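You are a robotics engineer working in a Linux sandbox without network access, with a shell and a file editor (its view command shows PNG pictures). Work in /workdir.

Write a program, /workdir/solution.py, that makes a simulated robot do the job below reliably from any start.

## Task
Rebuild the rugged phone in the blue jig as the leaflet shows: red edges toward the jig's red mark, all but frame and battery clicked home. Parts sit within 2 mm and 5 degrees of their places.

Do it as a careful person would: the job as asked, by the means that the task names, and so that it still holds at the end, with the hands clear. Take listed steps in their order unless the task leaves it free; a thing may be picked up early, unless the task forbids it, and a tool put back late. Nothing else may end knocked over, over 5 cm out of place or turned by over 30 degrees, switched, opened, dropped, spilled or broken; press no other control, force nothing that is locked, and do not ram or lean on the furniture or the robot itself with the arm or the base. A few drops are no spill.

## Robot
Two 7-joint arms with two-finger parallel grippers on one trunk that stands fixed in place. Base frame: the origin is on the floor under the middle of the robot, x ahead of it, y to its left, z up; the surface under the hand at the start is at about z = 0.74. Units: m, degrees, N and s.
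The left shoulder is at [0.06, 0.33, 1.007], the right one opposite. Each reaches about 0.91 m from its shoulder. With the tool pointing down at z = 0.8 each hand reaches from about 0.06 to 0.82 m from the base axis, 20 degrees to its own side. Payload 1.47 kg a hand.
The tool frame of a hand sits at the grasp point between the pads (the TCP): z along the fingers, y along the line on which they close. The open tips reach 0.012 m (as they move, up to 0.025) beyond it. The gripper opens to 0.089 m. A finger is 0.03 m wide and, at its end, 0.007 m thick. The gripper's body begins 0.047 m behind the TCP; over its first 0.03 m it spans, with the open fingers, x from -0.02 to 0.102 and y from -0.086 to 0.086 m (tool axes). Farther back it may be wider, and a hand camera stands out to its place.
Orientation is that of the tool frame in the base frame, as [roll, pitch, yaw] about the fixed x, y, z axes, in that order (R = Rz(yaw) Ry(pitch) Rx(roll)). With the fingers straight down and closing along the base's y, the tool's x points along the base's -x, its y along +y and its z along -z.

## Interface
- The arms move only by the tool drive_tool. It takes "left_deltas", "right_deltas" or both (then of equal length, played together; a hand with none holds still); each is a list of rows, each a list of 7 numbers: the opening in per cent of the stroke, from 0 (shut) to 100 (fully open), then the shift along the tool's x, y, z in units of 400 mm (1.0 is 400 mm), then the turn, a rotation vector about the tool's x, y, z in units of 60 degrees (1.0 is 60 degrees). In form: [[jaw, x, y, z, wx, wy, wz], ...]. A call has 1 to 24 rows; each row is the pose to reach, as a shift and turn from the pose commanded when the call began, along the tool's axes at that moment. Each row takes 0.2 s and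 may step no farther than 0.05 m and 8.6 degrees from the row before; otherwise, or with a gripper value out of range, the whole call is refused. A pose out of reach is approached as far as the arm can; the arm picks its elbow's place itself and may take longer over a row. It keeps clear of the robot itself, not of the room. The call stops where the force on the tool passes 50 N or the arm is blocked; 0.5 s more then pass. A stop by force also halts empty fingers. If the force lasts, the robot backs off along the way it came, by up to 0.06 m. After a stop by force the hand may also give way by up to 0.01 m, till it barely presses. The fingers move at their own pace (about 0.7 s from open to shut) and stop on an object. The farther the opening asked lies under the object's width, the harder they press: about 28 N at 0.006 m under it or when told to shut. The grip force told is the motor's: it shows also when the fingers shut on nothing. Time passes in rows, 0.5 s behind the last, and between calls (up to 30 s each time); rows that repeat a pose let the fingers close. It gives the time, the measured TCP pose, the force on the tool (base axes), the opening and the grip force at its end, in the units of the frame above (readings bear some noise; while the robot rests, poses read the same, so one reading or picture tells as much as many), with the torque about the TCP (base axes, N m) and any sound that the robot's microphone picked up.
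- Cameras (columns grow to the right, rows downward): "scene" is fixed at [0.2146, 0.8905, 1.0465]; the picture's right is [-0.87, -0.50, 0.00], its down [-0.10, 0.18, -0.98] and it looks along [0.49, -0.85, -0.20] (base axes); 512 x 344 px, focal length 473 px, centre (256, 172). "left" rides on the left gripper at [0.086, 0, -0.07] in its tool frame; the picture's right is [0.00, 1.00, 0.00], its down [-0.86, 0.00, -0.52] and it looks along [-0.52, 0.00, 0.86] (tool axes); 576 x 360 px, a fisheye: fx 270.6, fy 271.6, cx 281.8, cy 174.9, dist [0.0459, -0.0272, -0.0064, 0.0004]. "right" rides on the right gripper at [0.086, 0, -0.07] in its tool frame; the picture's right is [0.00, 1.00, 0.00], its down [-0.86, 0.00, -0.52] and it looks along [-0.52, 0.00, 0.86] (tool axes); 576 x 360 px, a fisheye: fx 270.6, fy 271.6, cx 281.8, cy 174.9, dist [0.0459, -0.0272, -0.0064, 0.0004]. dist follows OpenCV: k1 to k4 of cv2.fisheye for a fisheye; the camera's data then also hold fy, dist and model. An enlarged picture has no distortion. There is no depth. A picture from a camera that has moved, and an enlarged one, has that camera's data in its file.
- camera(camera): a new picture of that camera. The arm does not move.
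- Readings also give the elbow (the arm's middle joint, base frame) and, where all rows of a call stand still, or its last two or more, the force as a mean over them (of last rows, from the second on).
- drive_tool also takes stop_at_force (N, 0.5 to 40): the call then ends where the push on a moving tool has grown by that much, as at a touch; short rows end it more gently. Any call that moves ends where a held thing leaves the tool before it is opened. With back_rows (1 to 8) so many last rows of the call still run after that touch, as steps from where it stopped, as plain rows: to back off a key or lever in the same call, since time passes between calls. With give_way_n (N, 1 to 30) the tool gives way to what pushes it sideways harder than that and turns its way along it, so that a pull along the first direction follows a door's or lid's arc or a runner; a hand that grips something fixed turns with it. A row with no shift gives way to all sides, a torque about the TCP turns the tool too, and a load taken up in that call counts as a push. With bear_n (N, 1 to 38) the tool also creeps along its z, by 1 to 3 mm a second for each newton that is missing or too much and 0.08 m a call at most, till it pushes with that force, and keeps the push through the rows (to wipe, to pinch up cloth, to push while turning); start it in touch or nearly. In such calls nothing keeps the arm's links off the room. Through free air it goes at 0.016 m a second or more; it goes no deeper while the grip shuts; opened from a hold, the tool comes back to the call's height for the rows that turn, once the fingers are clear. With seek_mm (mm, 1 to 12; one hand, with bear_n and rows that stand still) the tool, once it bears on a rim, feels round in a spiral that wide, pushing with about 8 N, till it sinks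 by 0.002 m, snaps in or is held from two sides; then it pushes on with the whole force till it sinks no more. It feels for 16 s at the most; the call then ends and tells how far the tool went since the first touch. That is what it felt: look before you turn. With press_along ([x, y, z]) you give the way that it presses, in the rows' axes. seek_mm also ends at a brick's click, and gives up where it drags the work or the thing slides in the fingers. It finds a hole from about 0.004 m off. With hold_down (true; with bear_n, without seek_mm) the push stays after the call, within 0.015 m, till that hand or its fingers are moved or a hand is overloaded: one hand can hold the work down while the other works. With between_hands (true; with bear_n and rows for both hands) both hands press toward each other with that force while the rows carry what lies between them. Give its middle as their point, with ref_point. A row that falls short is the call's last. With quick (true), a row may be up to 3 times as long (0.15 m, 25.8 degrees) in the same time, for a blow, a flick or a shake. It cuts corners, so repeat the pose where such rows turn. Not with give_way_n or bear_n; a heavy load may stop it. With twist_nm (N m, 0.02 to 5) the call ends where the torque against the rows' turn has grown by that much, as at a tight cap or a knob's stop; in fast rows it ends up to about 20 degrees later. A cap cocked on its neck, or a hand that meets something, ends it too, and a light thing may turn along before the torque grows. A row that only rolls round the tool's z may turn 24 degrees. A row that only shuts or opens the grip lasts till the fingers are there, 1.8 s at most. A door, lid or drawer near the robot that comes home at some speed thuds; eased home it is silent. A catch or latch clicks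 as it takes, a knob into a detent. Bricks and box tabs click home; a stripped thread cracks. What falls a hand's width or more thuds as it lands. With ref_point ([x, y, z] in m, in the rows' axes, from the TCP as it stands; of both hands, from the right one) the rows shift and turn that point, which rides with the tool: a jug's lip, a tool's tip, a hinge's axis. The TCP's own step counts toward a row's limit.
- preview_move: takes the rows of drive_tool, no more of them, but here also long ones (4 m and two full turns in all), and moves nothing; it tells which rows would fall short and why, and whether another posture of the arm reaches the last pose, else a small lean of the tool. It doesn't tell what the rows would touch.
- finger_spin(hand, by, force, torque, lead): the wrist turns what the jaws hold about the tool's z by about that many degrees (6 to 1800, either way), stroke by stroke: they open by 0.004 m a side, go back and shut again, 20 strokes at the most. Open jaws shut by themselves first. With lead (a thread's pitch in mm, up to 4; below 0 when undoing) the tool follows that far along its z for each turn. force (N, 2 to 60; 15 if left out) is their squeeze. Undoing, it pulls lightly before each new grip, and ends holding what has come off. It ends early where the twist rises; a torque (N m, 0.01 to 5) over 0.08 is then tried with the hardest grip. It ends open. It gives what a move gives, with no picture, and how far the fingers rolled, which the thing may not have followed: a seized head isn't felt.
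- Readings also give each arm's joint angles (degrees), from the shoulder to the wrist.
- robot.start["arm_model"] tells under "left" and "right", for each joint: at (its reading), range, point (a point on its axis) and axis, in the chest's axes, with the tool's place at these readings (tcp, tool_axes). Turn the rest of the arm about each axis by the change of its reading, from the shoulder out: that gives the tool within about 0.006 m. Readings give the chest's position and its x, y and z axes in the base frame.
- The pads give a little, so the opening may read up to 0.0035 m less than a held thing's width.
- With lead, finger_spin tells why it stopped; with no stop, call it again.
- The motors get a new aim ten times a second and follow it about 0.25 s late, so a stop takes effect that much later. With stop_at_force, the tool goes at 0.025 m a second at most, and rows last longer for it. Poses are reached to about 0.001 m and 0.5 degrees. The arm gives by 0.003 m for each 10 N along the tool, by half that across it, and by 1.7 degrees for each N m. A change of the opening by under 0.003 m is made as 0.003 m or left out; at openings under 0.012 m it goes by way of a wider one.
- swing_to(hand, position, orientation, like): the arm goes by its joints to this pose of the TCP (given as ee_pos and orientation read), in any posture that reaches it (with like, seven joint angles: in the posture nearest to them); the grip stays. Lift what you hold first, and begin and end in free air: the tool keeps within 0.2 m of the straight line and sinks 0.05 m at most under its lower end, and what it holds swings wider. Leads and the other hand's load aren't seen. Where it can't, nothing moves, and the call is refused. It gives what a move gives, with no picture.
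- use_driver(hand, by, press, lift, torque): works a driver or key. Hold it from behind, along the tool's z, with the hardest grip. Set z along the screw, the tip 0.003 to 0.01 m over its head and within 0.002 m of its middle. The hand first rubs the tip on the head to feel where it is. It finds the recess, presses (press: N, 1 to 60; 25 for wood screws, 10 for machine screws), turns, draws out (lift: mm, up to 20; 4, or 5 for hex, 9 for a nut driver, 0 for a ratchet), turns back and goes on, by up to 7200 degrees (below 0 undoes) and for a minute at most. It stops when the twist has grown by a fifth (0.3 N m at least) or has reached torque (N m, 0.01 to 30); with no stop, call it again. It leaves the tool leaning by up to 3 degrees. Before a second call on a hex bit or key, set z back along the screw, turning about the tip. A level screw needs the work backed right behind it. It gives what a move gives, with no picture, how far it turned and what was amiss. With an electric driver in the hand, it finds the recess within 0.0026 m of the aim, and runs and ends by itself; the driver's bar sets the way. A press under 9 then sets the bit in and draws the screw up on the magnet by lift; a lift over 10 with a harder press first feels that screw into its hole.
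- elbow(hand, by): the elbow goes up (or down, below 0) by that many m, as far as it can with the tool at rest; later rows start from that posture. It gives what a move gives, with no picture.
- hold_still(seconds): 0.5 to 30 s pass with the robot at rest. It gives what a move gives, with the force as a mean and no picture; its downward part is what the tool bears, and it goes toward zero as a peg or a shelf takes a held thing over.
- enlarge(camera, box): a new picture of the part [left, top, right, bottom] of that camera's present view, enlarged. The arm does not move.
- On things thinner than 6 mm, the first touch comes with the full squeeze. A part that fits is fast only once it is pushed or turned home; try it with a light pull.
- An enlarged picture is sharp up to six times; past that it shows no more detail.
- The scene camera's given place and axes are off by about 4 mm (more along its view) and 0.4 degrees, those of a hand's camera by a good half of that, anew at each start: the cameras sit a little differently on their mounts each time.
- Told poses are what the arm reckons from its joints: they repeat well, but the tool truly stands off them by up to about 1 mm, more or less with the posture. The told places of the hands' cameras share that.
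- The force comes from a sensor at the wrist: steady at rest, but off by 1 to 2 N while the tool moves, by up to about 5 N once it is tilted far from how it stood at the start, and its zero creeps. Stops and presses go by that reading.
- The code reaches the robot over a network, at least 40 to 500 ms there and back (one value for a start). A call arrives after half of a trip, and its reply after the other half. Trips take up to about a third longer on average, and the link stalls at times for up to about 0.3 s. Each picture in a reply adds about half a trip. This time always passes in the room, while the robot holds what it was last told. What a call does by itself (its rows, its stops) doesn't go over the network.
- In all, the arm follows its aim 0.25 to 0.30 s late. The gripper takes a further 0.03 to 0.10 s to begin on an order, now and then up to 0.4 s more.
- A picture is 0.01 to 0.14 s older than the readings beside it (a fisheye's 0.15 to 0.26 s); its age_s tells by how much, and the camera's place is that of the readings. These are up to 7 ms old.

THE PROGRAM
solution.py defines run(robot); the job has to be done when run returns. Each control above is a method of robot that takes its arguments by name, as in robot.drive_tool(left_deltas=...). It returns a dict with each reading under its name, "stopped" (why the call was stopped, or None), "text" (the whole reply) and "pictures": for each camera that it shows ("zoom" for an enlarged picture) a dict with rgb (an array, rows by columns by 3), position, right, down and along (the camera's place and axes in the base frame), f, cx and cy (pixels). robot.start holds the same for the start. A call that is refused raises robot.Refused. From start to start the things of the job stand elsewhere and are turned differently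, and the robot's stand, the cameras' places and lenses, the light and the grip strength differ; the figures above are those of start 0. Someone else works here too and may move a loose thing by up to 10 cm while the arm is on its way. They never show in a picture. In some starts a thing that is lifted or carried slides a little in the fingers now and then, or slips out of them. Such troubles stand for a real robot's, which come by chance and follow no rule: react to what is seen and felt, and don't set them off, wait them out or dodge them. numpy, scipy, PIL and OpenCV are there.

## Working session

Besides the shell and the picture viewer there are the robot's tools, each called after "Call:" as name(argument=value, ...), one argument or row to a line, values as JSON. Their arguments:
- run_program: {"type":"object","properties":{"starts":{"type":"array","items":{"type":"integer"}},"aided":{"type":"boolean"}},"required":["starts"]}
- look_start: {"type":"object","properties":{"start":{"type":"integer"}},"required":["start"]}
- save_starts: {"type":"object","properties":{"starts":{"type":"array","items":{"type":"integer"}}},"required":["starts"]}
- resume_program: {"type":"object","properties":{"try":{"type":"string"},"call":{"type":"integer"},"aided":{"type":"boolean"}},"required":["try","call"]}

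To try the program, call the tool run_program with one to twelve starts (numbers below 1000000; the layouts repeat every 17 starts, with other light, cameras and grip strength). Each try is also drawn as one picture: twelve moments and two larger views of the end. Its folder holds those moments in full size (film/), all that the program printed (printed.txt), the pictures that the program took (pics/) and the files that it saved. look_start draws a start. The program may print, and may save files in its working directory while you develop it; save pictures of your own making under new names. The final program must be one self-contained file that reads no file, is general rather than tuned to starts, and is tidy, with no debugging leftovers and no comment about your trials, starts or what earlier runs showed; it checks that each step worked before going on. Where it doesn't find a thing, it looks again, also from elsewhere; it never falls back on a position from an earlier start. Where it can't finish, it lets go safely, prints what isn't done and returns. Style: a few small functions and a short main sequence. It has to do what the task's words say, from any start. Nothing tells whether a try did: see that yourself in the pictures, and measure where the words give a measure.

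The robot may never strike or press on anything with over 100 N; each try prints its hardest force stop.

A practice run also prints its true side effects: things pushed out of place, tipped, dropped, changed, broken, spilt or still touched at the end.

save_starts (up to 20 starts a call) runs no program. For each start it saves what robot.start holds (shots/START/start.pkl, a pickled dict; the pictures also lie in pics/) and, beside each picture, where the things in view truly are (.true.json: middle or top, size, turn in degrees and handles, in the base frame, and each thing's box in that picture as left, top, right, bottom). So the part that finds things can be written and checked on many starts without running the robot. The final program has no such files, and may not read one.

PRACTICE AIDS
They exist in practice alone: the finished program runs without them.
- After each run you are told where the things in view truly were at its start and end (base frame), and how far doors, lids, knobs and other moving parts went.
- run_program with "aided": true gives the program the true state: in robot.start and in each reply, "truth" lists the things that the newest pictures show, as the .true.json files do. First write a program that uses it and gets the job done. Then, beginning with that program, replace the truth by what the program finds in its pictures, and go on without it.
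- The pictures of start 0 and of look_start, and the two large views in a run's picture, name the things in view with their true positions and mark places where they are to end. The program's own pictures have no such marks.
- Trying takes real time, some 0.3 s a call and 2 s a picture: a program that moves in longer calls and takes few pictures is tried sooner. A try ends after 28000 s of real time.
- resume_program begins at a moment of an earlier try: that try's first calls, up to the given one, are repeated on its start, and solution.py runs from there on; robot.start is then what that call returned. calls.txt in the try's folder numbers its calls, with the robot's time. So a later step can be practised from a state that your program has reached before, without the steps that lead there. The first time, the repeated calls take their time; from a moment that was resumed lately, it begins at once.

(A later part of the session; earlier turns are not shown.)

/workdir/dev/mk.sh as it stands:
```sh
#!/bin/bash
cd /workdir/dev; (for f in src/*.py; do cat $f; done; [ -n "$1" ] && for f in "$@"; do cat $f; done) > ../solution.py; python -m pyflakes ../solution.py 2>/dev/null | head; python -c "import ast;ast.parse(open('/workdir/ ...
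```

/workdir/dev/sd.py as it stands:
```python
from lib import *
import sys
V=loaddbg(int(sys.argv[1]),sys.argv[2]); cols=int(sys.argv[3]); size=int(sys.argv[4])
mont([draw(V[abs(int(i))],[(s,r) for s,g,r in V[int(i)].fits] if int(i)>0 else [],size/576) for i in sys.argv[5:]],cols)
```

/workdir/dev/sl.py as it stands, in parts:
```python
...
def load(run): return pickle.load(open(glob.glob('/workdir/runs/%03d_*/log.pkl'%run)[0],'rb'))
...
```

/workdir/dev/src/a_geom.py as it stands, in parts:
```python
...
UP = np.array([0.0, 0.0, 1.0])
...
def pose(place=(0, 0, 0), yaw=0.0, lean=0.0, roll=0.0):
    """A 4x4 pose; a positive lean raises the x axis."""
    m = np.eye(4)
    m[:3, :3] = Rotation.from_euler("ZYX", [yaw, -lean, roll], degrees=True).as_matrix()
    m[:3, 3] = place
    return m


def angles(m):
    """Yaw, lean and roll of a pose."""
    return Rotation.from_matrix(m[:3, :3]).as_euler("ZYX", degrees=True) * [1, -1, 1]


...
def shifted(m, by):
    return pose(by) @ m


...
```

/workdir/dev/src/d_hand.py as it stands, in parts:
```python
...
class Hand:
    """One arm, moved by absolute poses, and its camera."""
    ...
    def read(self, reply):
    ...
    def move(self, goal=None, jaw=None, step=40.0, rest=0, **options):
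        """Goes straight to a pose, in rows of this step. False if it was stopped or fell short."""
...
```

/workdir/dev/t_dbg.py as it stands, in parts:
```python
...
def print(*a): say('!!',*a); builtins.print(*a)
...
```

```bash
cd /workdir; cat > dev/sec.py <<'E'
import sys,re
# sec.py run start pattern : the log of one part, without HOME views and reference measures
L=open('/workdir/runs/%03d_start%s/dbg.txt'%(int(sys.argv[1]),sys.argv[2])).read().split('\n== ')
for sec in L:
    if sys.argv[3] in sec.split('\n')[0]:
        ls=sec.split('  HOME')[0].split('\n'); out=[]; last=None
        for l in ls:
            m=re.match(r'  #(\d+) measure',l)
            if m:
                if m.group(1)==last and 'FAIL' not in l: continue
                last=m.group(1)
            if l.startswith(' feel_h'): continue
            l=re.sub(r' +',' ',l).replace('[ ','[').replace(' ]',']').replace(' None','')
            out.append(l[:150])
        print('\n'.join(out))
E
python dev/sec.py 28 14 wide; python dev/sec.py 28 13 frame;  python dev/sec.py 28 13 wide; tail -1 runs/028_*/dbg.txt
```

```text
install wide camera t431 J [11. 35. 7. 97. -5. 49. -69.]
 rec all 0.51 [604. 352. 751. 94.] | 0.21 [782. 353. 751. 84.] | 0.21 [661. 275. 751. 84.] | 0.20 [590. 276. 751. 84.]
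 rec #54 0.74 [604. 352. 751. 89.]
 pick wide camera t438 J [-4. -8. 1. 134. 3. 22. -5.] 0.0
 t448 [604.6 352.1 782.1 89.4 0.1 0.1] F [-0.2 -0.1 0.1] w0.0 touch
 z 752.00
 #55 measure [604.75 352.19 752. 90.16 0.01 0.] d [-0.21 -0.35 0. 0.71] 0.62 0.70
 held [-0.01 0. -26.19 0. -0. 0.] w10.1
 place wide camera t458 J [-5. 28. 2. 110. -2. 42. 89.]
 #56 measure [622.42 265.82 772.81 89.89 0.07 0.27] d [0.38 0.14 0. -0.01] 0.38 0.53
 miss 0.98 [-0.97 0.15 9.23 -0.02 0.09 0.3]
 t472 [622.6 265.9 792. 89.8 -0.4 -0.1] F [0.4 -2.5 -0.5] w10.1 touch
 #57 measure [622.23 265.39 764.89 89.77 -0.34 -0.15] d [-0.32 0.41 -0. -0.03] 0.39 0.53
 miss 1.39 [-1.33 0.37 1.26 -0.13 -0.33 -0.13]
 t479 [623.3 267.7 790.2 89.9 0.1 -0.4] F [-0.1 -0.3 0.2] w10.1 touch
 #58 measure [623.44 267.06 763.09 89.89 0.21 -0.43] d [-0.68 0.05 -0.01 -0.01] 0.40 0.59
 miss 0.64 [0.25 -0.58 -0.49 -0.06 0.23 -0.42]
 t485 [622.4 268. 790.3 90.4 -0.3 0.] F [0.1 -0.2 -0.2] w10.1 touch
 #59 measure [622.5 267.47 763.19 90.45 -0.22 -0.01] d [-0.38 -0.09 -0.01 0.05] 0.40 0.61
 miss 0.62 [0.54 0.19 -0.44 0.52 -0.21 0.]
 t492 [622.8 267.6 790.2 89.9 0.1 0.3] F [0. -0.2 -0.1] w10.1 touch
 #60 measure [622.18 267.1 763.1 89.88 0.06 0.27] d [-0.54 0.48 0. -0.02] 0.41 0.53
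 miss 0.58 [0.26 0.51 -0.47 -0.05 0.08 0.29]
 press wide camera t496 J [4. 30. 3. 104. -2. 46. 98.]
 #61 measure [622.58 268.45 764.76 85.43 0.02 -0.02] d [1.61 0.11 -0. -4.51] 0.47 0.61
 miss 2.24 [1.84 0.2 1.09 -4.43 0.02 0.01]
!! wide camera: it lies beside its seat
 rec #62 0.34 [623. 268. 765. 87.]
 rec all 0.21 [782. 354. 751. 84.] | 0.19 [621. 265. 751. 84.] | 0.18 [661. 276. 751. 84.] | 0.16 [660. 141. 751. 84.]
 rec #79 0.23 [782. 353. 751. 115.]
 rec #80 0.33 [622. 269. 751. 91.]
 rec #81 0.21 [662. 276. 751. 91.]
 rec #82 0.22 [661. 141. 751. 91.]
!! wide camera: it was not found
 rec #83 0.32 [623. 268. 765. 93.]
 rec all 0.22 [621. 265. 751. 84.] | 0.22 [781. 353. 751. 84.] | 0.18 [661. 276. 751. 84.] | 0.15 [763. 353. 751. 74.]
 rec #100 0.37 [622. 269. 751. 91.]
 rec #101 0.23 [782. 353. 751. 68.]
 rec #102 0.21 [661. 276. 751. 91.]
 rec #103 0.22 [782. 353. 751. 117.]
 pick wide camera t631 J [-16. -1. 13. 127. 4. 23. -6.] 0.0
 t638 [622.3 268.8 794.5 91.3 -0. 0.] F [0. -0.1 -0.3] w0.0 touch
 z 764.40
 #104 measure [623.78 267.73 764.4 90.34 0.01 0.] d [-0.96 -2.08 -0. -1.06] 0.50 0.56
 held [0.33 0. -26. 0. -0. 0.] w10.1
 place wide camera t648 J [-6. 31. 14. 104. -10. 46. 103.]
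 #105 measure [622.58 266.19 773.09 89.79 0.01 -0.08] d [0.45 0.37 -0.01 -0.01] 0.36 0.43
 miss 0.81 [-0.41 0.69 9.42 -0.03 0.01 -0.05]
 t662 [623.9 265.8 790.3 89.8 -0. 0.] F [0.1 0. 0.3] w10.1 touch
 #106 measure [623.83 267.07 764.91 89.82 -0.05 0.02] d [0.94 0.07 0.01 0.02] 0.36 0.59
 miss 0.44 [0.13 -0.42 1.33 0.06 -0.04 0.06]
 t668 [623.6 265.8 790.2 89.8 -0. -0.1] F [0.2 -0.2 0.3] w10.1 touch
 #107 measure [623.21 267.65 764.89 89.75 0.03 -0.08] d [1.52 0.44 -0. -0.05] 0.36 0.44
 miss 0.77 [0.75 0.17 1.33 0.01 0.04 -0.05]
 t675 [623.5 264.5 790.4 89.3 -0. 0.] F [0.1 0.1 0.2] w10.1 touch
 #108 measure [622.98 265.63 764.9 89.37 0.03 0.02] d [0.79 0.53 0. 0.07] 0.35 0.67
 miss 0.58 [-0.39 0.39 1.29 -0.29 0.03 0.05]
 t682 [624.3 264.8 790.2 90.2 -0. 0.6] F [0. 0.1 0.] w10.1 touch
 #109 measure [623.9 265.41 764.9 90.24 0.01 0.61] d [0.28 0.13 -0. 0.04] 0.37 0.54
 miss 0.87 [-0.7 -0.43 1.26 0.6 0.02 0.64]
 press wide camera t686 J [-5. 31. 13. 104. -9. 46. 103.]
 #110 measure [623.97 265.79 764.84 88.07 0.08 -0.06] d [-0.32 -0.5 -0. -1.56] 0.50 0.67
 miss 0.61 [-0.29 -0.39 1.19 -1.5 0.09 -0.02]
 t694 [623.8 266. 794. 89.7 -0. -0.1] F [0. 0.1 0.1] w0.0 touch
 t697 [624. 266.1 793.7 89.7 -0.1 -0.3] F [-1.4 -0.2 4.6] w0.0
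 t699 [624. 265.9 793.6 89.7 0. -0.4] F [-1.4 0.4 6.9] w0.0
 t701 [623.9 266. 793.5 89.7 -0.1 -0.5] F [-1.2 -0.1 8.5] w0.0
 t702 [624.1 265.8 793.4 89.3 -0. -0.4] F [-1.2 0.5 10.9] w0.0
 t704 [624. 265.9 793.3 89.2 -0.1 -0.5] F [-1.1 0. 12.3] w0.0
 t706 [623.3 266. 792.5 89.2 -0.1 -0.7] F [0.9 -0.2 11.7] w0.0 heard: snap

install screen frame t80 J [39. 12. -25. 124. 7. 46. -80.]
 rec all 0.73 [636. 182. 740. 88.] | 0.32 [638. 226. 740. -94.] | 0.27 [768. 552. 740. -90.] | 0.27 [864. -70. 740. -177.]
 rec #21 0.82 [636. 182. 740. 87.]
 pick screen frame t86 J [45. 3. -29. 122. -16. 26. 29.] 0.0
 t96 [635.8 181.9 771.4 86.9 -0. 0.] F [0.1 0.1 0.4] w0.0 touch
 z 741.00
 #22 measure [637.05 182.8 741.08 86.84 0. -0.01] d [0.86 -1.01 0.08 -0.21] 0.88 0.94
 held [0.02 0. -22.62 0. -0. 0.] w60.0
 place screen frame t106 J [37. 41. -27. 96. 24. 49. 87.]
 t107 [636.5 182.6 818. 86.9 -0. 0.] F [0. 0.1 -0.2] w53.2 the held thing left the tool; the commanded pose is now the measured o
!! screen frame: the hand was stopped on its way
 rec #23 0.78 [637. 184. 745. 88.]
 pick screen frame t115 J [45. 3. -29. 122. -16. 26. 29.] 0.0
 t125 [636.3 183.5 771.3 87.9 -0. 0.] F [0. 0.2 0.2] w0.0 touch
 z 740.90
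 #24 measure [638. 183.83 740.98 87.93 0. -0.01] d [0.07 -1.5 0.08 0.21] 0.86 0.94
 held [-0.27 0. -22.82 0. -0. 0.] w60.0
 place screen frame t135 J [36. 41. -26. 96. 23. 48. 88.]
 t141 [524.2 210. 784.8 90.1 -0. 0.1] F [-2.5 -0.1 3.4] w56.8 touch
 #25 measure [526.95 211.17 761.96 89.98 -0.09 0.01] d [1.43 -2.79 -0.02 -0.12] 0.55 0.59
 miss 1.89 [0.79 -1.71 9.03 -0.01 -0.08 0.01]
 t146 [522.7 210.3 781.6 90.1 -0. -0.1] F [1.8 1.1 -0.7] w56.4 touch
 #26 measure [525.79 210.99 758.75 90.05 -0.14 -0.19] d [0.96 -3.05 -0.03 -0.05] 0.52 0.53
 miss 1.14 [0.88 -0.53 5.83 0.09 -0.14 -0.18]
 t152 [522.8 210. 781.4 89.6 -0. 0.1] F [-0.5 3. 0.5] w56.4 touch
 #27 measure [525.9 211.08 758.54 89.86 -0.12 0.02] d [1.37 -3.13 -0.03 0.26] 0.50 0.52
 miss 1.13 [0.84 -0.53 5.63 -0.11 -0.12 0.02]
 t157 [522.7 210. 781.1 89.7 0.1 -0.2] F [0.8 3.5 -0.5] w56.4 touch
 #28 measure [525.85 210.96 758.25 90.02 -0.01 -0.28] d [1.2 -3.07 -0.04 0.32] 0.51 0.52
 miss 1.07 [0.85 -0.55 5.31 0.05 -0.01 -0.27]
 t162 [522.9 209.7 781.1 89.5 0.1 -0.3] F [0.9 3.1 -0.2] w56.4 touch
 #29 measure [526.04 210.99 758.26 89.91 -0.02 -0.37] d [1.55 -3.01 -0.04 0.41] 0.50 0.57
 miss 1.16 [0.8 -0.76 5.33 -0.04 -0.02 -0.37]
 press screen frame t166 J [45. 20. -30. 126. 17. 38. 92.]
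 #30 measure [525.03 210.11 752.97 89.89 -0.04 -0.01] d [-0.08 0.24 0.04 -0.07] 0.87 0.98
 miss 0.27 [-0.15 -0.09 0.04 -0.07 0.02 -0.01]
 t173 [525.3 210.2 783.1 89.6 -0.3 0.1] F [0.1 0.1 0.4] w0.0 touch

install wide camera t376 J [28. 19. -8. 122. 4. 39. -72.]
 rec all 0.50 [497. 344. 751. 94.] | 0.39 [864. 316. 751. 64.] | 0.38 [871. 312. 751. 74.] | 0.30 [841. 386. 751. 74.]
 rec #54 0.72 [497. 343. 751. 95.]
 rec #55 0.30 [863. 322. 751. 89.]
 rec #56 0.31 [864. 322. 751. 88.]
 pick wide camera t387 J [1. -1. 1. 128. -2. 22. 4.] 0.0
 t396 [497.6 343.7 782.1 95.2 -0.3 -0.3] F [-0.1 0.2 0.8] w0.0 touch
 z 752.00
 #57 measure [497.75 343.27 752. 96.72 0.01 -0.] d [-0.05 -0.39 0. 1.43] 0.52 0.70
 held [0. 0. -26.4 0. -0. 0.] w10.0
 place wide camera t405 J [-1. 12. -1. 135. 1. 33. 94.]
 #58 measure [523.07 265.68 772.6 89.71 0.14 -0.11] d [-1.06 -0.83 -0. 0.01] 0.38 0.60
 miss 2.67 [-2.34 -1.25 9.03 -0.25 0.15 -0.1]
 t417 [521.2 268.3 792. 90.2 -0.5 -0.3] F [-0.1 -1. 0.6] w10.0 touch
 #59 measure [521.96 266.51 764.68 90.15 -0.43 -0.29] d [-1.56 -0.61 -0.02 -0.05] 0.41 0.65
 miss 1.64 [-1.61 -0.13 1.24 0.2 -0.4 -0.29]
 t423 [521.1 268.4 790. 89.7 -0.5 -0.2] F [0.5 -1.9 0.6] w10.0 touch
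 #60 measure [521.97 266.63 762.67 89.71 -0.42 -0.19] d [-1.53 -0.78 -0.02 0.01] 0.47 0.78
 miss 1.68 [-1.66 -0.01 -0.77 -0.21 -0.38 -0.2]
 t428 [521. 269.7 790.2 89.7 0.1 -0.] F [-0.2 0.2 0.9] w10.0 touch
 #61 measure [521.6 268.18 762.87 89.65 0.21 -0.01] d [-1.57 -0.61 -0. -0.05] 0.43 0.66
 miss 0.49 [0.06 0.46 -0.56 -0.31 0.24 -0.01]
 t434 [522.2 270.1 792.4 90.3 0.1 -0.1] F [-0.1 0.4 0.3] w10.0 touch
 #62 measure [522.62 267.7 764.67 90.33 0.2 -0.1] d [-2.45 -0.36 -0.01 0.03] 0.42 0.70
 miss 0.96 [-0.06 -0.92 1.16 0.44 0.23 -0.11]
 press wide camera t438 J [5. 14. 2. 129. -1. 37. 99.]
 #63 measure [522.31 267.47 764.71 86.89 -0.03 0.01] d [-0.29 -0.61 -0. -3.] 0.37 0.56
 miss 0.91 [-0.65 -0.01 1.09 -2.94 -0.01 0.03]
 t444 [522.3 267.9 793.8 89.7 0.1 0.] F [0.1 0.4 0.8] w0.0 touch
 t446 [522.5 267.9 793.5 89.7 0.1 -0.1] F [-1.2 0.4 4.] w0.0
 t447 [522.6 267.9 793.4 89.7 0.1 -0.1] F [-2.6 0.7 6.8] w0.0
 t449 [522.5 267.9 793.4 89.7 0.1 -0.2] F [-2.1 1.2 8.1] w0.0
 t450 [522.4 267.9 793.3 89.7 0.1 -0.4] F [-1.7 0.6 10.8] w0.0
 t452 [522.3 267.8 793.4 90. -0.2 -0.6] F [-2.1 1.3 13.9] w0.0
 t453 [522.2 267.8 793.4 89.9 -0.2 -0.8] F [-1. 0.5 14.8] w0.0
 t455 [522.1 267.8 793.3 89.9 -0.2 -1.] F [-1.1 1.1 17.9] w0.0
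 t456 [522.1 267.9 793.2 89.9 -0.3 -1.] F [-1.3 -0.1 19.5] w0.0
 t458 [522. 267.8 793.2 89.8 -0.3 -1.2] F [-1.5 0.6 22.7] w0.0
 t460 [521.9 267.9 793.1 89.8 -0.3 -1.4] F [-0.1 -0.3 23.6] w0.0
 t461 [522. 267.9 793.1 89.8 -0.3 -1.4] F [-2. 0. 27.7] w0.0
 t462 [521.9 268. 793. 89.8 -0.4 -1.6] F [-0.9 -0.8 28.6] w0.0
 t464 [521.9 268. 793. 89.7 -0.4 -1.6] F [-2.8 -0.4 32.6] w0.0
 t466 [521.8 268.1 792.9 89.7 -0.4 -1.8] F [-2.2 0.1 34.1] w0.0
 t467 [521.8 268.1 792.9 89.7 -0.4 -1.8] F [-4.1 0.4 38.2] w0.0
 t468 [521.9 268. 792.7 89.7 -0.3 -1.9] F [-5. 2.4 41.7] w0.0
 t470 [521.8 268. 792.7 89.7 -0.3 -2.1] F [-3.7 1.6 42.8] w0.0
 t472 [521.8 268. 792.7 89.7 -0.3 -2.1] F [-5.5 1.9 46.7] w0.0
 t473 [521.7 268. 792.7 89.7 -0.4 -2.3] F [-3.2 1.1 45.8] w0.0
 t474 [521.6 268. 792.6 89.7 -0.4 -2.5] F [-2.5 1.4 46.9] w0.0
!! wide camera: it did not go home
 rec #64 0.44 [523. 267. 765. 92.]
 pick wide camera t486 J [15. -23. -7. 147. -17. 26. 22.] 0.0
 t494 [523.3 266.4 793.8 91.2 0.2 0.1] F [-0.1 0.6 1.] w0.0 touch
 z 763.70
 #65 measure [522.58 266. 763.7 98.82 -0.01 0.01] d [-0.67 0.21 -0. 7.25] 0.55 0.71
 held [-0.05 0. -25.8 0. -0. 0.] w10.0
 place wide camera t503 J [6. 15. 2. 129. -1. 37. 108.]
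 #66 measure [522.5 266.48 772.9 89.78 0.07 -0.03] d [0.13 -0.2 -0. -0.02] 0.37 0.64
 miss 1.07 [-0.97 0.4 9.28 -0.21 0.07 -0.03]
 t515 [522.3 267.1 789.5 89.8 0.1 -0.4] F [0.1 0.4 1.3] w10.0 touch
 #67 measure [522.54 268.71 764.69 89.75 -0.03 -0.4] d [1.62 -0.06 0.01 -0.05] 0.38 0.65
 miss 0.38 [0.26 0.24 1.2 -0.21 -0.01 -0.41]
 press wide camera t519 J [5. 14. 3. 129. -1. 37. 98.]
 #68 measure [522.91 268.06 764.69 87.7 0.05 -0.01] d [-0.39 -0.13 -0. -2.26] 0.51 0.70
 miss 0.41 [-0.17 -0.13 1.08 -2.27 0.08 -0.]
 t526 [522.7 268.3 793.9 90.3 -0. 0.] F [0.1 0.1 1.5] w0.0 touch
 t527 [523.1 268.1 793.7 90.3 -0. 0.] F [-0.8 0.1 4.2] w0.0
 t529 [522.9 268.3 793.6 90.2 -0.1 -0.2] F [-0.3 -0.3 5.7] w0.0
 t530 [523. 268.3 793.4 90.2 -0.1 -0.2] F [-0.8 -0.3 7.4] w0.0
 t532 [522.6 268.2 792.5 90.3 -0.1 -0.3] F [-1. 0.1 9.4] w0.0 heard: snap
tail: option used in invalid context -- 1
```

```bash
cd /workdir; cat > dev/t_pos2.py <<'E'

def run(robot):
    np.set_printoptions(suppress=True,precision=2,linewidth=200)
    Hand(robot, "right").move(pose((300, -300, 1060), 180))
    h=Hand(robot,'left'); h.settle=lambda p:None
    rng=np.random.default_rng(0)
    for P in ((525,260,850),(625,200,850)):
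        g=pose(P,90); h.move(g,0,rest=3)
        for name,rise,step,opt in (('r3',3,1,{}),('r6',6,1,{}),('r12',12,2,{}),('r6 stop',6,1,dict(stop_at_force=2.5)),('r20',20,4,{})):
            E=[]
            for i in range(8):
                t=shifted(g,[*rng.uniform(-.7,.7,2),0])
                h.move(shifted(h.aim,UP*rise)); h.move(shifted(t,UP*rise),rest=1); h.move(t,step=step,rest=1,**opt)
                E.append(np.r_[(h.pose@pose((0,0,-26))-t@pose((0,0,-26)))[:3,3],angles(h.pose)-angles(t)])
            print(P,name,'mean',np.mean(E,0),'sd',np.std(E,0))
        print(np.array(E))
E
dev/mk.sh t_pos2.py; cd dev; python sd.py 28 13 4 400 57 58 59 60 62 63 67 68
```

```text
(no output)
```

Call:
resume_program(
  try="runs/020_start4",
  call=1,
)

```text
start 4: the program ran to its end; ended at 384 s after 245 calls; force stops 0; side effects: none; picture: runs/029_start4/film.png
truly, at the start (base frame, m): screen frame middle [0.644, 0.23, 0.744], turned -94.0 degrees; thick battery middle [0.682, 0.026, 0.755], turned -94.0 degrees; logic board middle [0.508, 0.038, 0.753], turned -94.0 degrees; charging board middle [0.593, 0.032, 0.753], turned -94.0 degrees; main camera middle [0.439, 0.416, 0.754], turned -91.0 degrees; wide camera middle [0.438, 0.364, 0.754], turned -91.0 degrees; earpiece middle [0.495, 0.415, 0.754], turned -91.0 degrees; large shield middle [0.494, 0.363, 0.753], turned -91.0 degrees; small shield middle [0.551, 0.414, 0.753], turned -91.0 degrees; loudspeaker middle [0.55, 0.362, 0.754], turned -91.0 degrees; vibration motor middle [0.607, 0.413, 0.754], turned -91.0 degrees; back shell middle [0.737, 0.209, 0.747], turned -86.0 degrees; lens cover middle [0.606, 0.361, 0.753], turned -91.0 degrees; finger sensor middle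 [0.663, 0.412, 0.753], turned -91.0 degrees; card hatch middle [0.662, 0.36, 0.753], turned -91.0 degrees; screw pot middle [0.506, 0.497, 0.752], turned -90.0 degrees
truly, at the end (base frame, m): screen frame middle [0.644, 0.23, 0.744], turned -94.0 degrees; thick battery middle [0.682, 0.026, 0.755], turned -94.0 degrees; logic board middle [0.508, 0.038, 0.753], turned -94.0 degrees; charging board middle [0.593, 0.032, 0.753], turned -94.0 degrees; main camera middle [0.439, 0.416, 0.754], turned -91.0 degrees; wide camera middle [0.438, 0.364, 0.754], turned -91.0 degrees; earpiece middle [0.495, 0.415, 0.754], turned -91.0 degrees; large shield middle [0.494, 0.363, 0.753], turned -91.0 degrees; small shield middle [0.551, 0.414, 0.753], turned -91.0 degrees; loudspeaker middle [0.55, 0.362, 0.754], turned -91.0 degrees; vibration motor middle [0.607, 0.413, 0.754], turned -91.0 degrees; back shell middle [0.737, 0.209, 0.747], turned -86.0 degrees; lens cover middle [0.606, 0.361, 0.753], turned -91.0 degrees; finger sensor middle [0.663, 0.412, 0.753], turned -91.0 degrees; card hatch middle [0.662, 0.36, 0.753], turned -91.0 degrees; narrow parts board middle [0.598, 0.032, 0.745], turned -94.0 degrees
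(525, 260, 850) r3 mean [ 0.42  0.44 -0.22  0.08  0.1  -0.2 ] sd [0.15 0.25 0.17 0.04 0.   0.  ]
(525, 260, 850) r6 mean [ 0.47 -0.   -0.25  0.06  0.1  -0.2 ] sd [0.23 0.19 0.39 0.05 0.   0.  ]
(525, 260, 850) r12 mean [ 0.24 -0.03 -0.01  0.05  0.1  -0.2 ] sd [0.21 0.28 0.2  0.05 0.   0.  ]
(525, 260, 850) r6 stop mean [ 0.25  0.02  0.1   0.08  0.1  -0.2 ] sd [0.18 0.18 0.28 0.04 0.   0.  ]
(525, 260, 850) r20 mean [ 0.03 -0.28 -0.17  0.1   0.    0.1 ] sd [0.3  0.31 0.22 0.   0.   0.  ]
[[-0.26 -0.64  0.2   0.1   0.    0.1 ]
 [ 0.38 -0.42 -0.2   0.1   0.    0.1 ]
 [-0.26  0.15 -0.4   0.1   0.    0.1 ]
 [-0.23 -0.7   0.1   0.1   0.    0.1 ]
 [ 0.54 -0.54 -0.2   0.1   0.    0.1 ]
 [-0.25 -0.2  -0.2   0.1   0.    0.1 ]
 [ 0.09  0.01 -0.2   0.1   0.    0.1 ]
 [ 0.23  0.06 -0.5   0.1   0.    0.1 ]]
(625, 200, 850) r3 mean [ 0.34  0.07 -0.2   0.09  0.    0.1 ] sd [0.21 0.2  0.18 0.03 0.   0.  ]
(625, 200, 850) r6 mean [ 0.03  0.11 -0.01  0.1   0.    0.1 ] sd [0.32 0.16 0.35 0.   0.   0.  ]
(625, 200, 850) r12 mean [0.13 0.2  0.06 0.1  0.   0.1 ] sd [0.25 0.33 0.26 0.   0.   0.  ]
(625, 200, 850) r6 stop mean [0.13 0.15 0.18 0.1  0.   0.1 ] sd [0.18 0.18 0.26 0.   0.   0.  ]
(625, 200, 850) r20 mean [0.   0.11 0.1  0.1  0.   0.09] sd [0.34 0.28 0.16 0.   0.   0.03]
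[[-0.51 -0.17  0.3   0.1   0.    0.1 ]
 [ 0.29  0.65  0.    0.1   0.    0.1 ]
 [-0.03  0.14  0.3   0.1   0.    0.1 ]
 [-0.16  0.09  0.2   0.1   0.    0.1 ]
 [-0.46  0.09  0.    0.1   0.    0.1 ]
 [ 0.47 -0.18 -0.2   0.1   0.    0.1 ]
 [ 0.28 -0.18  0.1   0.1   0.    0.  ]
 [ 0.14  0.42  0.1   0.1   0.    0.1 ]]
```

View /tmp/a.png

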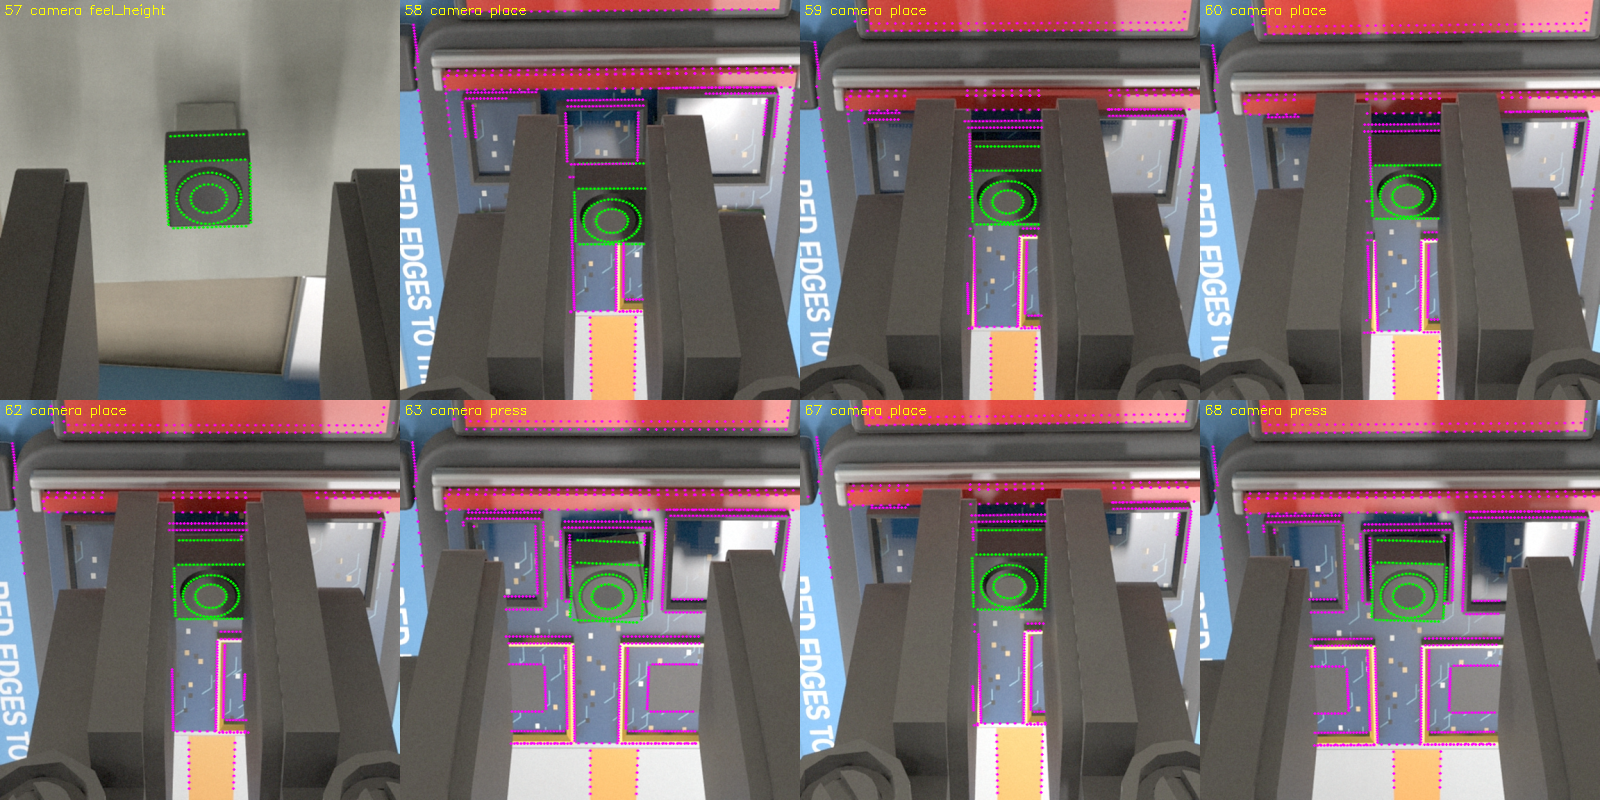

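```bash
cd /workdir; cat > dev/t_pos2.py <<'E'

def run(robot):
    np.set_printoptions(suppress=True,precision=2,linewidth=200)
    Hand(robot, "right").move(pose((300, -300, 1060), 180))
    h=Hand(robot,'left'); h.settle=lambda p:None
    g=pose((525,260,850),90); h.move(g,0,rest=3)
    def go(row,n=3):
        h.read(robot.drive_tool(left_deltas=[[0,*[float(v) for v in row]]]*n)); return np.r_[h.pose[:3,3],angles(h.pose)]
    for ax,steps in ((5,[.05,.1,.1,.2,.3,.4,-.1,-.2,-.3,-.55]),(3,[.05,.1,.1,.2,.3,.4,-.1,-.2,-.3,-.55]),(0,[.1,.1,.1,.1,.2,.2,.3,.4,-.1,-.1,-.2,-.2,-.3,-.6]),(1,[.1,.1,.1,.1,.2,.2,.3,.4,-.1,-.1,-.2,-.2,-.3,-.6])):
        z=go([0]*6); out=[]
        for s in steps:
            row=np.zeros(6); row[ax]=s/(400 if ax<3 else 60); out.append(go(row)-z)
        print(ax); print(np.c_[np.cumsum(steps),out].T)
    print(h.reply['text'][:300])
E
dev/mk.sh t_pos2.py
```

```text
(no output)
```

Call:
resume_program(
  try="runs/020_start4",
  call=1,
)

```text
start 4: the program ran to its end; ended at 89 s after 56 calls; force stops 0; side effects: none; picture: runs/030_start4/film.png
truly, at the start (base frame, m): screen frame middle [0.644, 0.23, 0.744], turned -94.0 degrees; thick battery middle [0.682, 0.026, 0.755], turned -94.0 degrees; logic board middle [0.508, 0.038, 0.753], turned -94.0 degrees; charging board middle [0.593, 0.032, 0.753], turned -94.0 degrees; main camera middle [0.439, 0.416, 0.754], turned -91.0 degrees; wide camera middle [0.438, 0.364, 0.754], turned -91.0 degrees; earpiece middle [0.495, 0.415, 0.754], turned -91.0 degrees; large shield middle [0.494, 0.363, 0.753], turned -91.0 degrees; small shield middle [0.551, 0.414, 0.753], turned -91.0 degrees; loudspeaker middle [0.55, 0.362, 0.754], turned -91.0 degrees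; vibration motor middle [0.607, 0.413, 0.754], turned -91.0 degrees; back shell middle [0.737, 0.209, 0.747], turned -86.0 degrees; lens cover middle [0.606, 0.361, 0.753], turned -91.0 degrees; finger sensor middle [0.663, 0.412, 0.753], turned -91.0 degrees; card hatch middle [0.662, 0.36, 0.753], turned -91.0 degrees; screw pot middle [0.506, 0.497, 0.752], turned -90.0 degrees
truly, at the end (base frame, m): screen frame middle [0.644, 0.23, 0.744], turned -94.0 degrees; thick battery middle [0.682, 0.026, 0.755], turned -94.0 degrees; logic board middle [0.508, 0.038, 0.753], turned -94.0 degrees; charging board middle [0.593, 0.032, 0.753], turned -94.0 degrees; main camera middle [0.439, 0.416, 0.754], turned -91.0 degrees; wide camera middle [0.438, 0.364, 0.754], turned -91.0 degrees; earpiece middle [0.495, 0.415, 0.754], turned -91.0 degrees; large shield middle [0.494, 0.363, 0.753], turned -91.0 degrees; small shield middle [0.551, 0.414, 0.753], turned -91.0 degrees; loudspeaker middle [0.55, 0.362, 0.754], turned -91.0 degrees; vibration motor middle [0.607, 0.413, 0.754], turned -91.0 degrees; back shell middle [0.737, 0.209, 0.747], turned -86.0 degrees; lens cover middle [0.606, 0.361, 0.753], turned -91.0 degrees; finger sensor middle [0.663, 0.412, 0.753], turned -91.0 degrees; card hatch middle [0.662, 0.36, 0.753], turned -91.0 degrees; long parts board middle [0.551, 0.388, 0.745], turned -91.0 degrees
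5
[[ 0.05  0.15  0.25  0.45  0.75  1.15  1.05  0.85  0.55 -0.  ]
 [ 0.    0.    0.    0.    0.    0.    0.    0.    0.    0.  ]
 [ 0.    0.    0.    0.    0.    0.    0.    0.    0.    0.  ]
 [ 0.1   0.    0.    0.    0.    0.    0.    0.    0.1   0.1 ]
 [ 0.    0.    0.   -0.5  -0.5  -1.   -1.   -1.   -0.5   0.  ]
 [ 0.    0.    0.    0.    0.    0.    0.    0.    0.    0.  ]
 [ 0.    0.    0.    0.    0.   -0.   -0.   -0.    0.    0.  ]]
3
[[ 0.05  0.15  0.25  0.45  0.75  1.15  1.05  0.85  0.55 -0.  ]
 [ 0.    0.1   0.1   0.1   0.2   0.2   0.2   0.1   0.1   0.1 ]
 [ 0.1   0.1   0.1   0.1   0.1   0.1   0.1   0.1   0.1   0.1 ]
 [ 0.    0.    0.    0.    0.    0.    0.    0.    0.   -0.1 ]
 [ 0.    0.    0.    0.    0.    0.    0.    0.    0.    0.  ]
 [ 0.   -0.1  -0.1  -0.1  -0.2  -0.2  -0.2  -0.1  -0.2  -0.1 ]
 [ 0.    0.5   0.5   0.5   1.    1.5   1.5   1.    1.    0.3 ]]
0
[[ 0.1  0.2  0.3  0.4  0.6  0.8  1.1  1.5  1.4  1.3  1.1  0.9  0.6 -0. ]
 [ 0.   0.   0.   0.   0.  -0.2 -0.2 -0.2 -0.2 -0.2 -0.2 -0.2 -0.2  0. ]
 [ 0.   0.   0.   0.   0.   0.9  0.9  0.9  0.9  0.9  0.9  0.9  0.9  0.1]
 [ 0.   0.   0.   0.   0.   0.   0.   0.   0.   0.   0.   0.   0.  -0.2]
 [-0.1 -0.1 -0.1  0.  -0.1 -0.1  0.   0.   0.   0.   0.   0.   0.   0. ]
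 [ 0.   0.   0.   0.   0.   0.1  0.   0.   0.   0.   0.   0.   0.   0. ]
 [-0.  -0.  -0.   0.  -0.  -0.   0.   0.   0.   0.   0.   0.   0.   0. ]]
1
[[ 0.1  0.2  0.3  0.4  0.6  0.8  1.1  1.5  1.4  1.3  1.1  0.9  0.6 -0. ]
 [ 0.   0.   0.   0.   0.   0.   1.1  1.1  1.1  1.1  1.1  1.1  0.   0.1]
 [ 0.   0.   0.   0.   0.   0.   0.1  0.1  0.1  0.1  0.1  0.1 -0.3 -0.3]
 [ 0.   0.   0.   0.   0.   0.   0.1  0.1  0.1  0.1  0.1  0.1  0.   0. ]
 [-0.1 -0.1  0.  -0.1  0.  -0.1  0.   0.   0.   0.   0.   0.   0.   0. ]
 [ 0.   0.   0.   0.   0.   0.   0.   0.   0.   0.   0.   0.   0.   0. ]
 [-0.  -0.   0.  -0.   0.  -0.   0.   0.   0.   0.   0.   0.   0.   0. ]]
clock: 88.4
left_ee_pos: [0.5257, 0.2601, 0.8495]
left_orientation: [-179.9, 0.0, 90.1]
left_force: [-0.1, 0.2, 0.3]
left_mean force: [-0.12, 0.3, 0.32]
left_wrist_torque: [-0.03, -0.03, -0.01]
left_grip_width: 0.0
left_grasp_force: 22.6
left_joint angles: [-48.2, 18.1, 58.7, 125.4, -21.2, 47.2, 114
```

```bash
cd /workdir; cat > dev/t_pos2.py <<'E'

def run(robot):
    import pickle
    Hand(robot, "right").move(pose((300, -300, 1060), 180))
    h=Hand(robot,'left'); h.settle=lambda p:None
    rng=np.random.default_rng(1); out=[]
    for P,yaw,rot in (((525,260,850),90,0),((625,200,850),37.2,0),((625,200,850),90,1)):
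        g=pose(P,yaw); h.move(g,0,rest=3); E=[]
        for i in range(40):
            t=pose(np.add(P,[*rng.uniform(-2,2,2),0]),yaw+rot*rng.uniform(-1,1),rot*rng.uniform(-1,1))
            h.move(shifted(t,UP*3)); h.move(t,step=1,rest=1)
            E.append(np.r_[t[:3,3],angles(t),h.pose[:3,3],angles(h.pose)])
        out.append(E)
    pickle.dump(np.array(out),open('pos.pkl','wb'))
E
dev/mk.sh t_pos2.py
```

```text
(no output)
```

Call:
resume_program(
  try="runs/020_start4",
  call=1,
)

```text
start 4: the program ran to its end; ended at 360 s after 246 calls; force stops 0; side effects: none; picture: runs/031_start4/film.png
truly, at the start (base frame, m): screen frame middle [0.644, 0.23, 0.744], turned -94.0 degrees; thick battery middle [0.682, 0.026, 0.755], turned -94.0 degrees; logic board middle [0.508, 0.038, 0.753], turned -94.0 degrees; charging board middle [0.593, 0.032, 0.753], turned -94.0 degrees; main camera middle [0.439, 0.416, 0.754], turned -91.0 degrees; wide camera middle [0.438, 0.364, 0.754], turned -91.0 degrees; earpiece middle [0.495, 0.415, 0.754], turned -91.0 degrees; large shield middle [0.494, 0.363, 0.753], turned -91.0 degrees; small shield middle [0.551, 0.414, 0.753], turned -91.0 degrees; loudspeaker middle [0.55, 0.362, 0.754], turned -91.0 degrees; vibration motor middle [0.607, 0.413, 0.754], turned -91.0 degrees; back shell middle [0.737, 0.209, 0.747], turned -86.0 degrees; lens cover middle [0.606, 0.361, 0.753], turned -91.0 degrees; finger sensor middle [0.663, 0.412, 0.753], turned -91.0 degrees; card hatch middle [0.662, 0.36, 0.753], turned -91.0 degrees; screw pot middle [0.506, 0.497, 0.752], turned -90.0 degrees
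truly, at the end (base frame, m): screen frame middle [0.644, 0.23, 0.744], turned -94.0 degrees; thick battery middle [0.682, 0.026, 0.755], turned -94.0 degrees; logic board middle [0.508, 0.038, 0.753], turned -94.0 degrees; charging board middle [0.593, 0.032, 0.753], turned -94.0 degrees; main camera middle [0.439, 0.416, 0.754], turned -91.0 degrees; wide camera middle [0.438, 0.364, 0.754], turned -91.0 degrees; earpiece middle [0.495, 0.415, 0.754], turned -91.0 degrees; large shield middle [0.494, 0.363, 0.753], turned -91.0 degrees; small shield middle [0.551, 0.414, 0.753], turned -91.0 degrees; loudspeaker middle [0.55, 0.362, 0.754], turned -91.0 degrees; vibration motor middle [0.607, 0.413, 0.754], turned -91.0 degrees; back shell middle [0.737, 0.209, 0.747], turned -86.0 degrees; lens cover middle [0.606, 0.361, 0.753], turned -91.0 degrees; finger sensor middle [0.663, 0.412, 0.753], turned -91.0 degrees; card hatch middle [0.662, 0.36, 0.753], turned -91.0 degrees; narrow parts board middle [0.598, 0.032, 0.745], turned -94.0 degrees
```

```bash
cd /workdir; python - <<'E'
import pickle,numpy as np,cv2
D=pickle.load(open('runs/031_start4/pos.pkl','rb'))
im=np.full((3*330,4*330,3),255,np.uint8)
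for i,E in enumerate(D):
    c=np.round(E[:,:6].mean(0)); c[3]=[90,37,90][i]
    for k,(a,b,s) in enumerate((((0,6),None,70),((1,7),None,70),((6,7),None,70),((3,9) if i<2 else (4,10),None,120))):
        sub=im[i*330:(i+1)*330,k*330:(k+1)*330]
        for g in range(-2,3):
            cv2.line(sub,(165+g*s,0),(165+g*s,325),(220,220,220)); cv2.line(sub,(0,165+g*s),(325,165+g*s),(220,220,220))
        for e in E: cv2.circle(sub,(int(165+(e[a[0]]-c[a[0]%6])*s),int(165-(e[a[1]]-c[a[1]%6])*s)),3,(0,0,200),-1)
        cv2.rectangle(sub,(0,0),(329,329),(0,0,0))
cv2.imwrite('/tmp/a.png',im)
E
```

```text
(no output)
```

View /tmp/a.png

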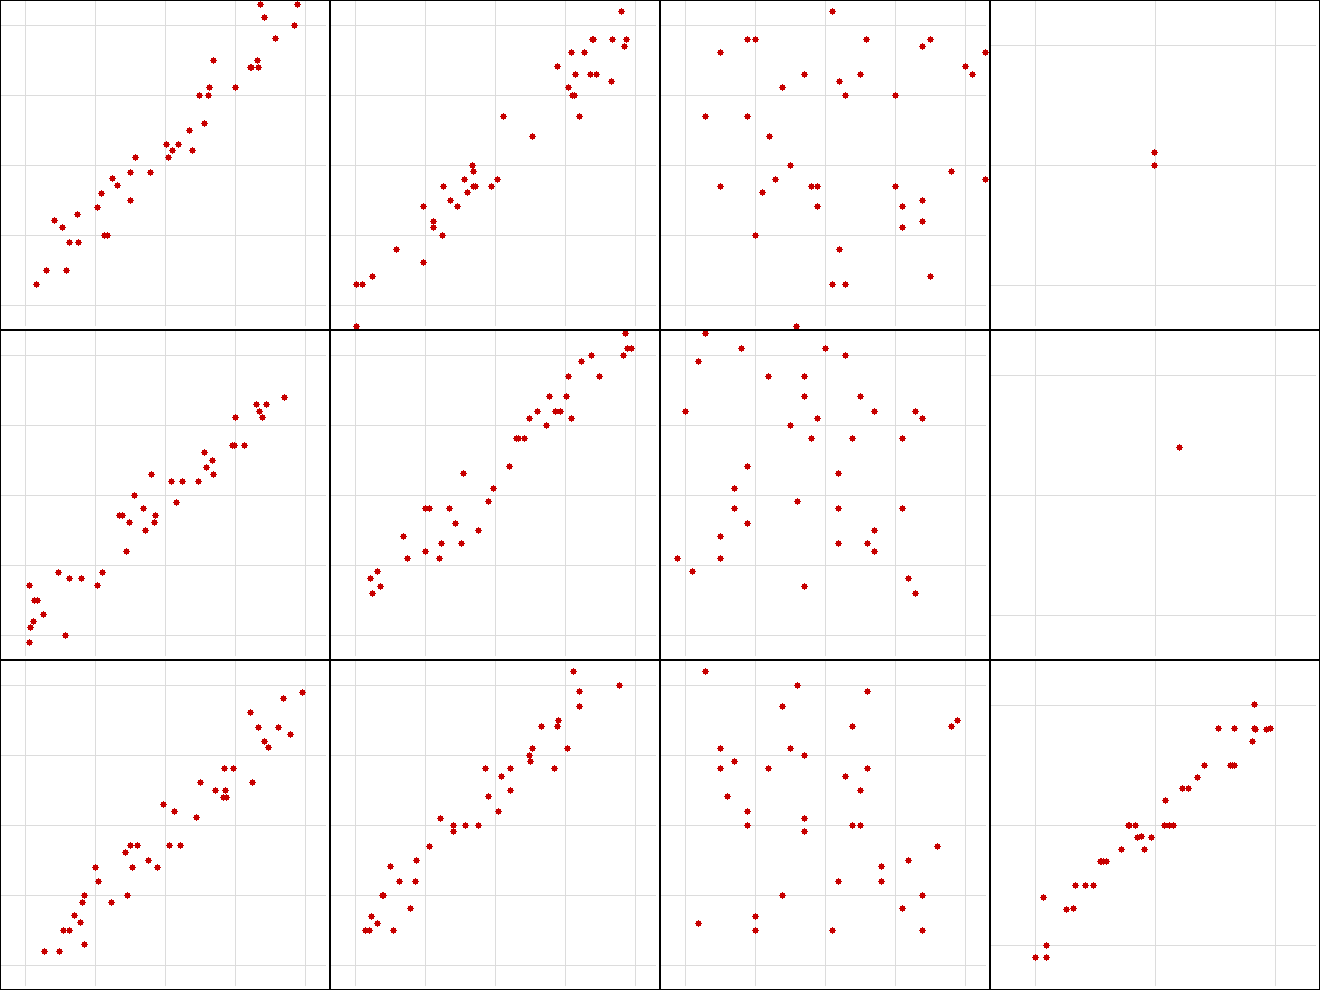

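```bash
cd /workdir; python - <<'E'
import pickle,numpy as np,cv2
D=pickle.load(open('runs/031_start4/pos.pkl','rb'))
im=np.full((3*330,4*330,3),255,np.uint8)
for i,E in enumerate(D):
    want=E[1:,:6]-E[:-1,6:]; got=E[1:,6:]-E[:-1,6:]
    a=np.radians(E[0,3]); R=np.array([[np.cos(a),np.sin(a)],[-np.sin(a),np.cos(a)]])
    cols=[(want[:,0],got[:,0],40),(want[:,1],got[:,1],40)]
    cols+=[((want[:,:2]@R.T)[:,k],(got[:,:2]@R.T)[:,k],40) for k in (0,1)] if i<2 else [(want[:,k],got[:,k],80) for k in (3,4)]
    for k,(x,y,s) in enumerate(cols):
        sub=im[i*330:(i+1)*330,k*330:(k+1)*330]
        for g in range(-4,5):
            cv2.line(sub,(165+g*s,0),(165+g*s,325),(220,220,220)); cv2.line(sub,(0,165+g*s),(325,165+g*s),(220,220,220))
        for p,q in zip(x,y): cv2.circle(sub,(int(165+p*s),int(165-q*s)),2,(0,0,200),-1)
        cv2.rectangle(sub,(0,0),(329,329),(0,0,0))
cv2.imwrite('/tmp/a.png',im)
E
```

```text
(no output)
```

View /tmp/a.png

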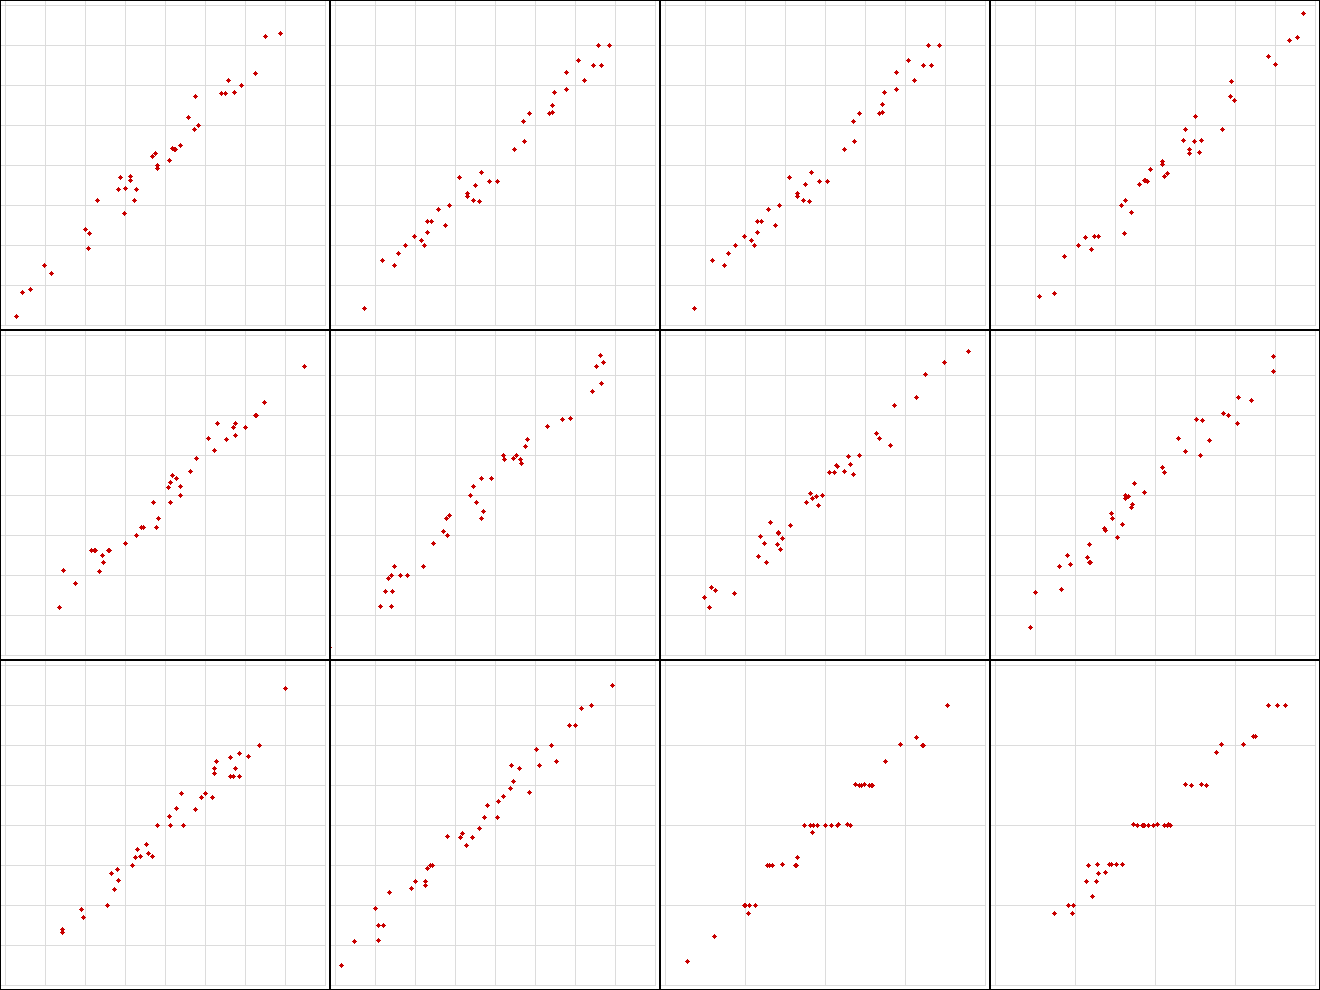

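```bash
cd /workdir; cat > dev/t_pos2.py <<'E'

def run(robot):
    np.set_printoptions(suppress=True,precision=2,linewidth=200)
    Hand(robot, "right").move(pose((300, -300, 1060), 180))
    h=Hand(robot,'left'); h.settle=lambda p:None
    rng=np.random.default_rng(1)
    P=(575,230,850); h.move(pose(P,90),0,rest=3)
    for name,away in (('none',(0,0,2)),('d3',(3,3,3)),('d6',(6,6,6)),('d15',(15,15,15)),('lat4',(4,4,0))):
        E=[]
        for i in range(12):
            t=pose(np.add(P,[*rng.uniform(-1,1,2),0]),90)
            h.move(shifted(t,away),rest=1); h.move(t,rest=2); a=(h.pose-t)[:3,3]
            h.move(shifted(t,-UP*2),step=1,rest=1); b=(h.pose-t)[:2,3]
            h.move(shifted(t,-UP*4),step=1,rest=1); c=(h.pose-t)[:2,3]
            E.append(np.r_[a,b-a[:2],c-b])
        print(name,'mean',np.mean(E,0),'sd',np.std(E,0))
E
dev/mk.sh t_pos2.py
```

```text
(no output)
```

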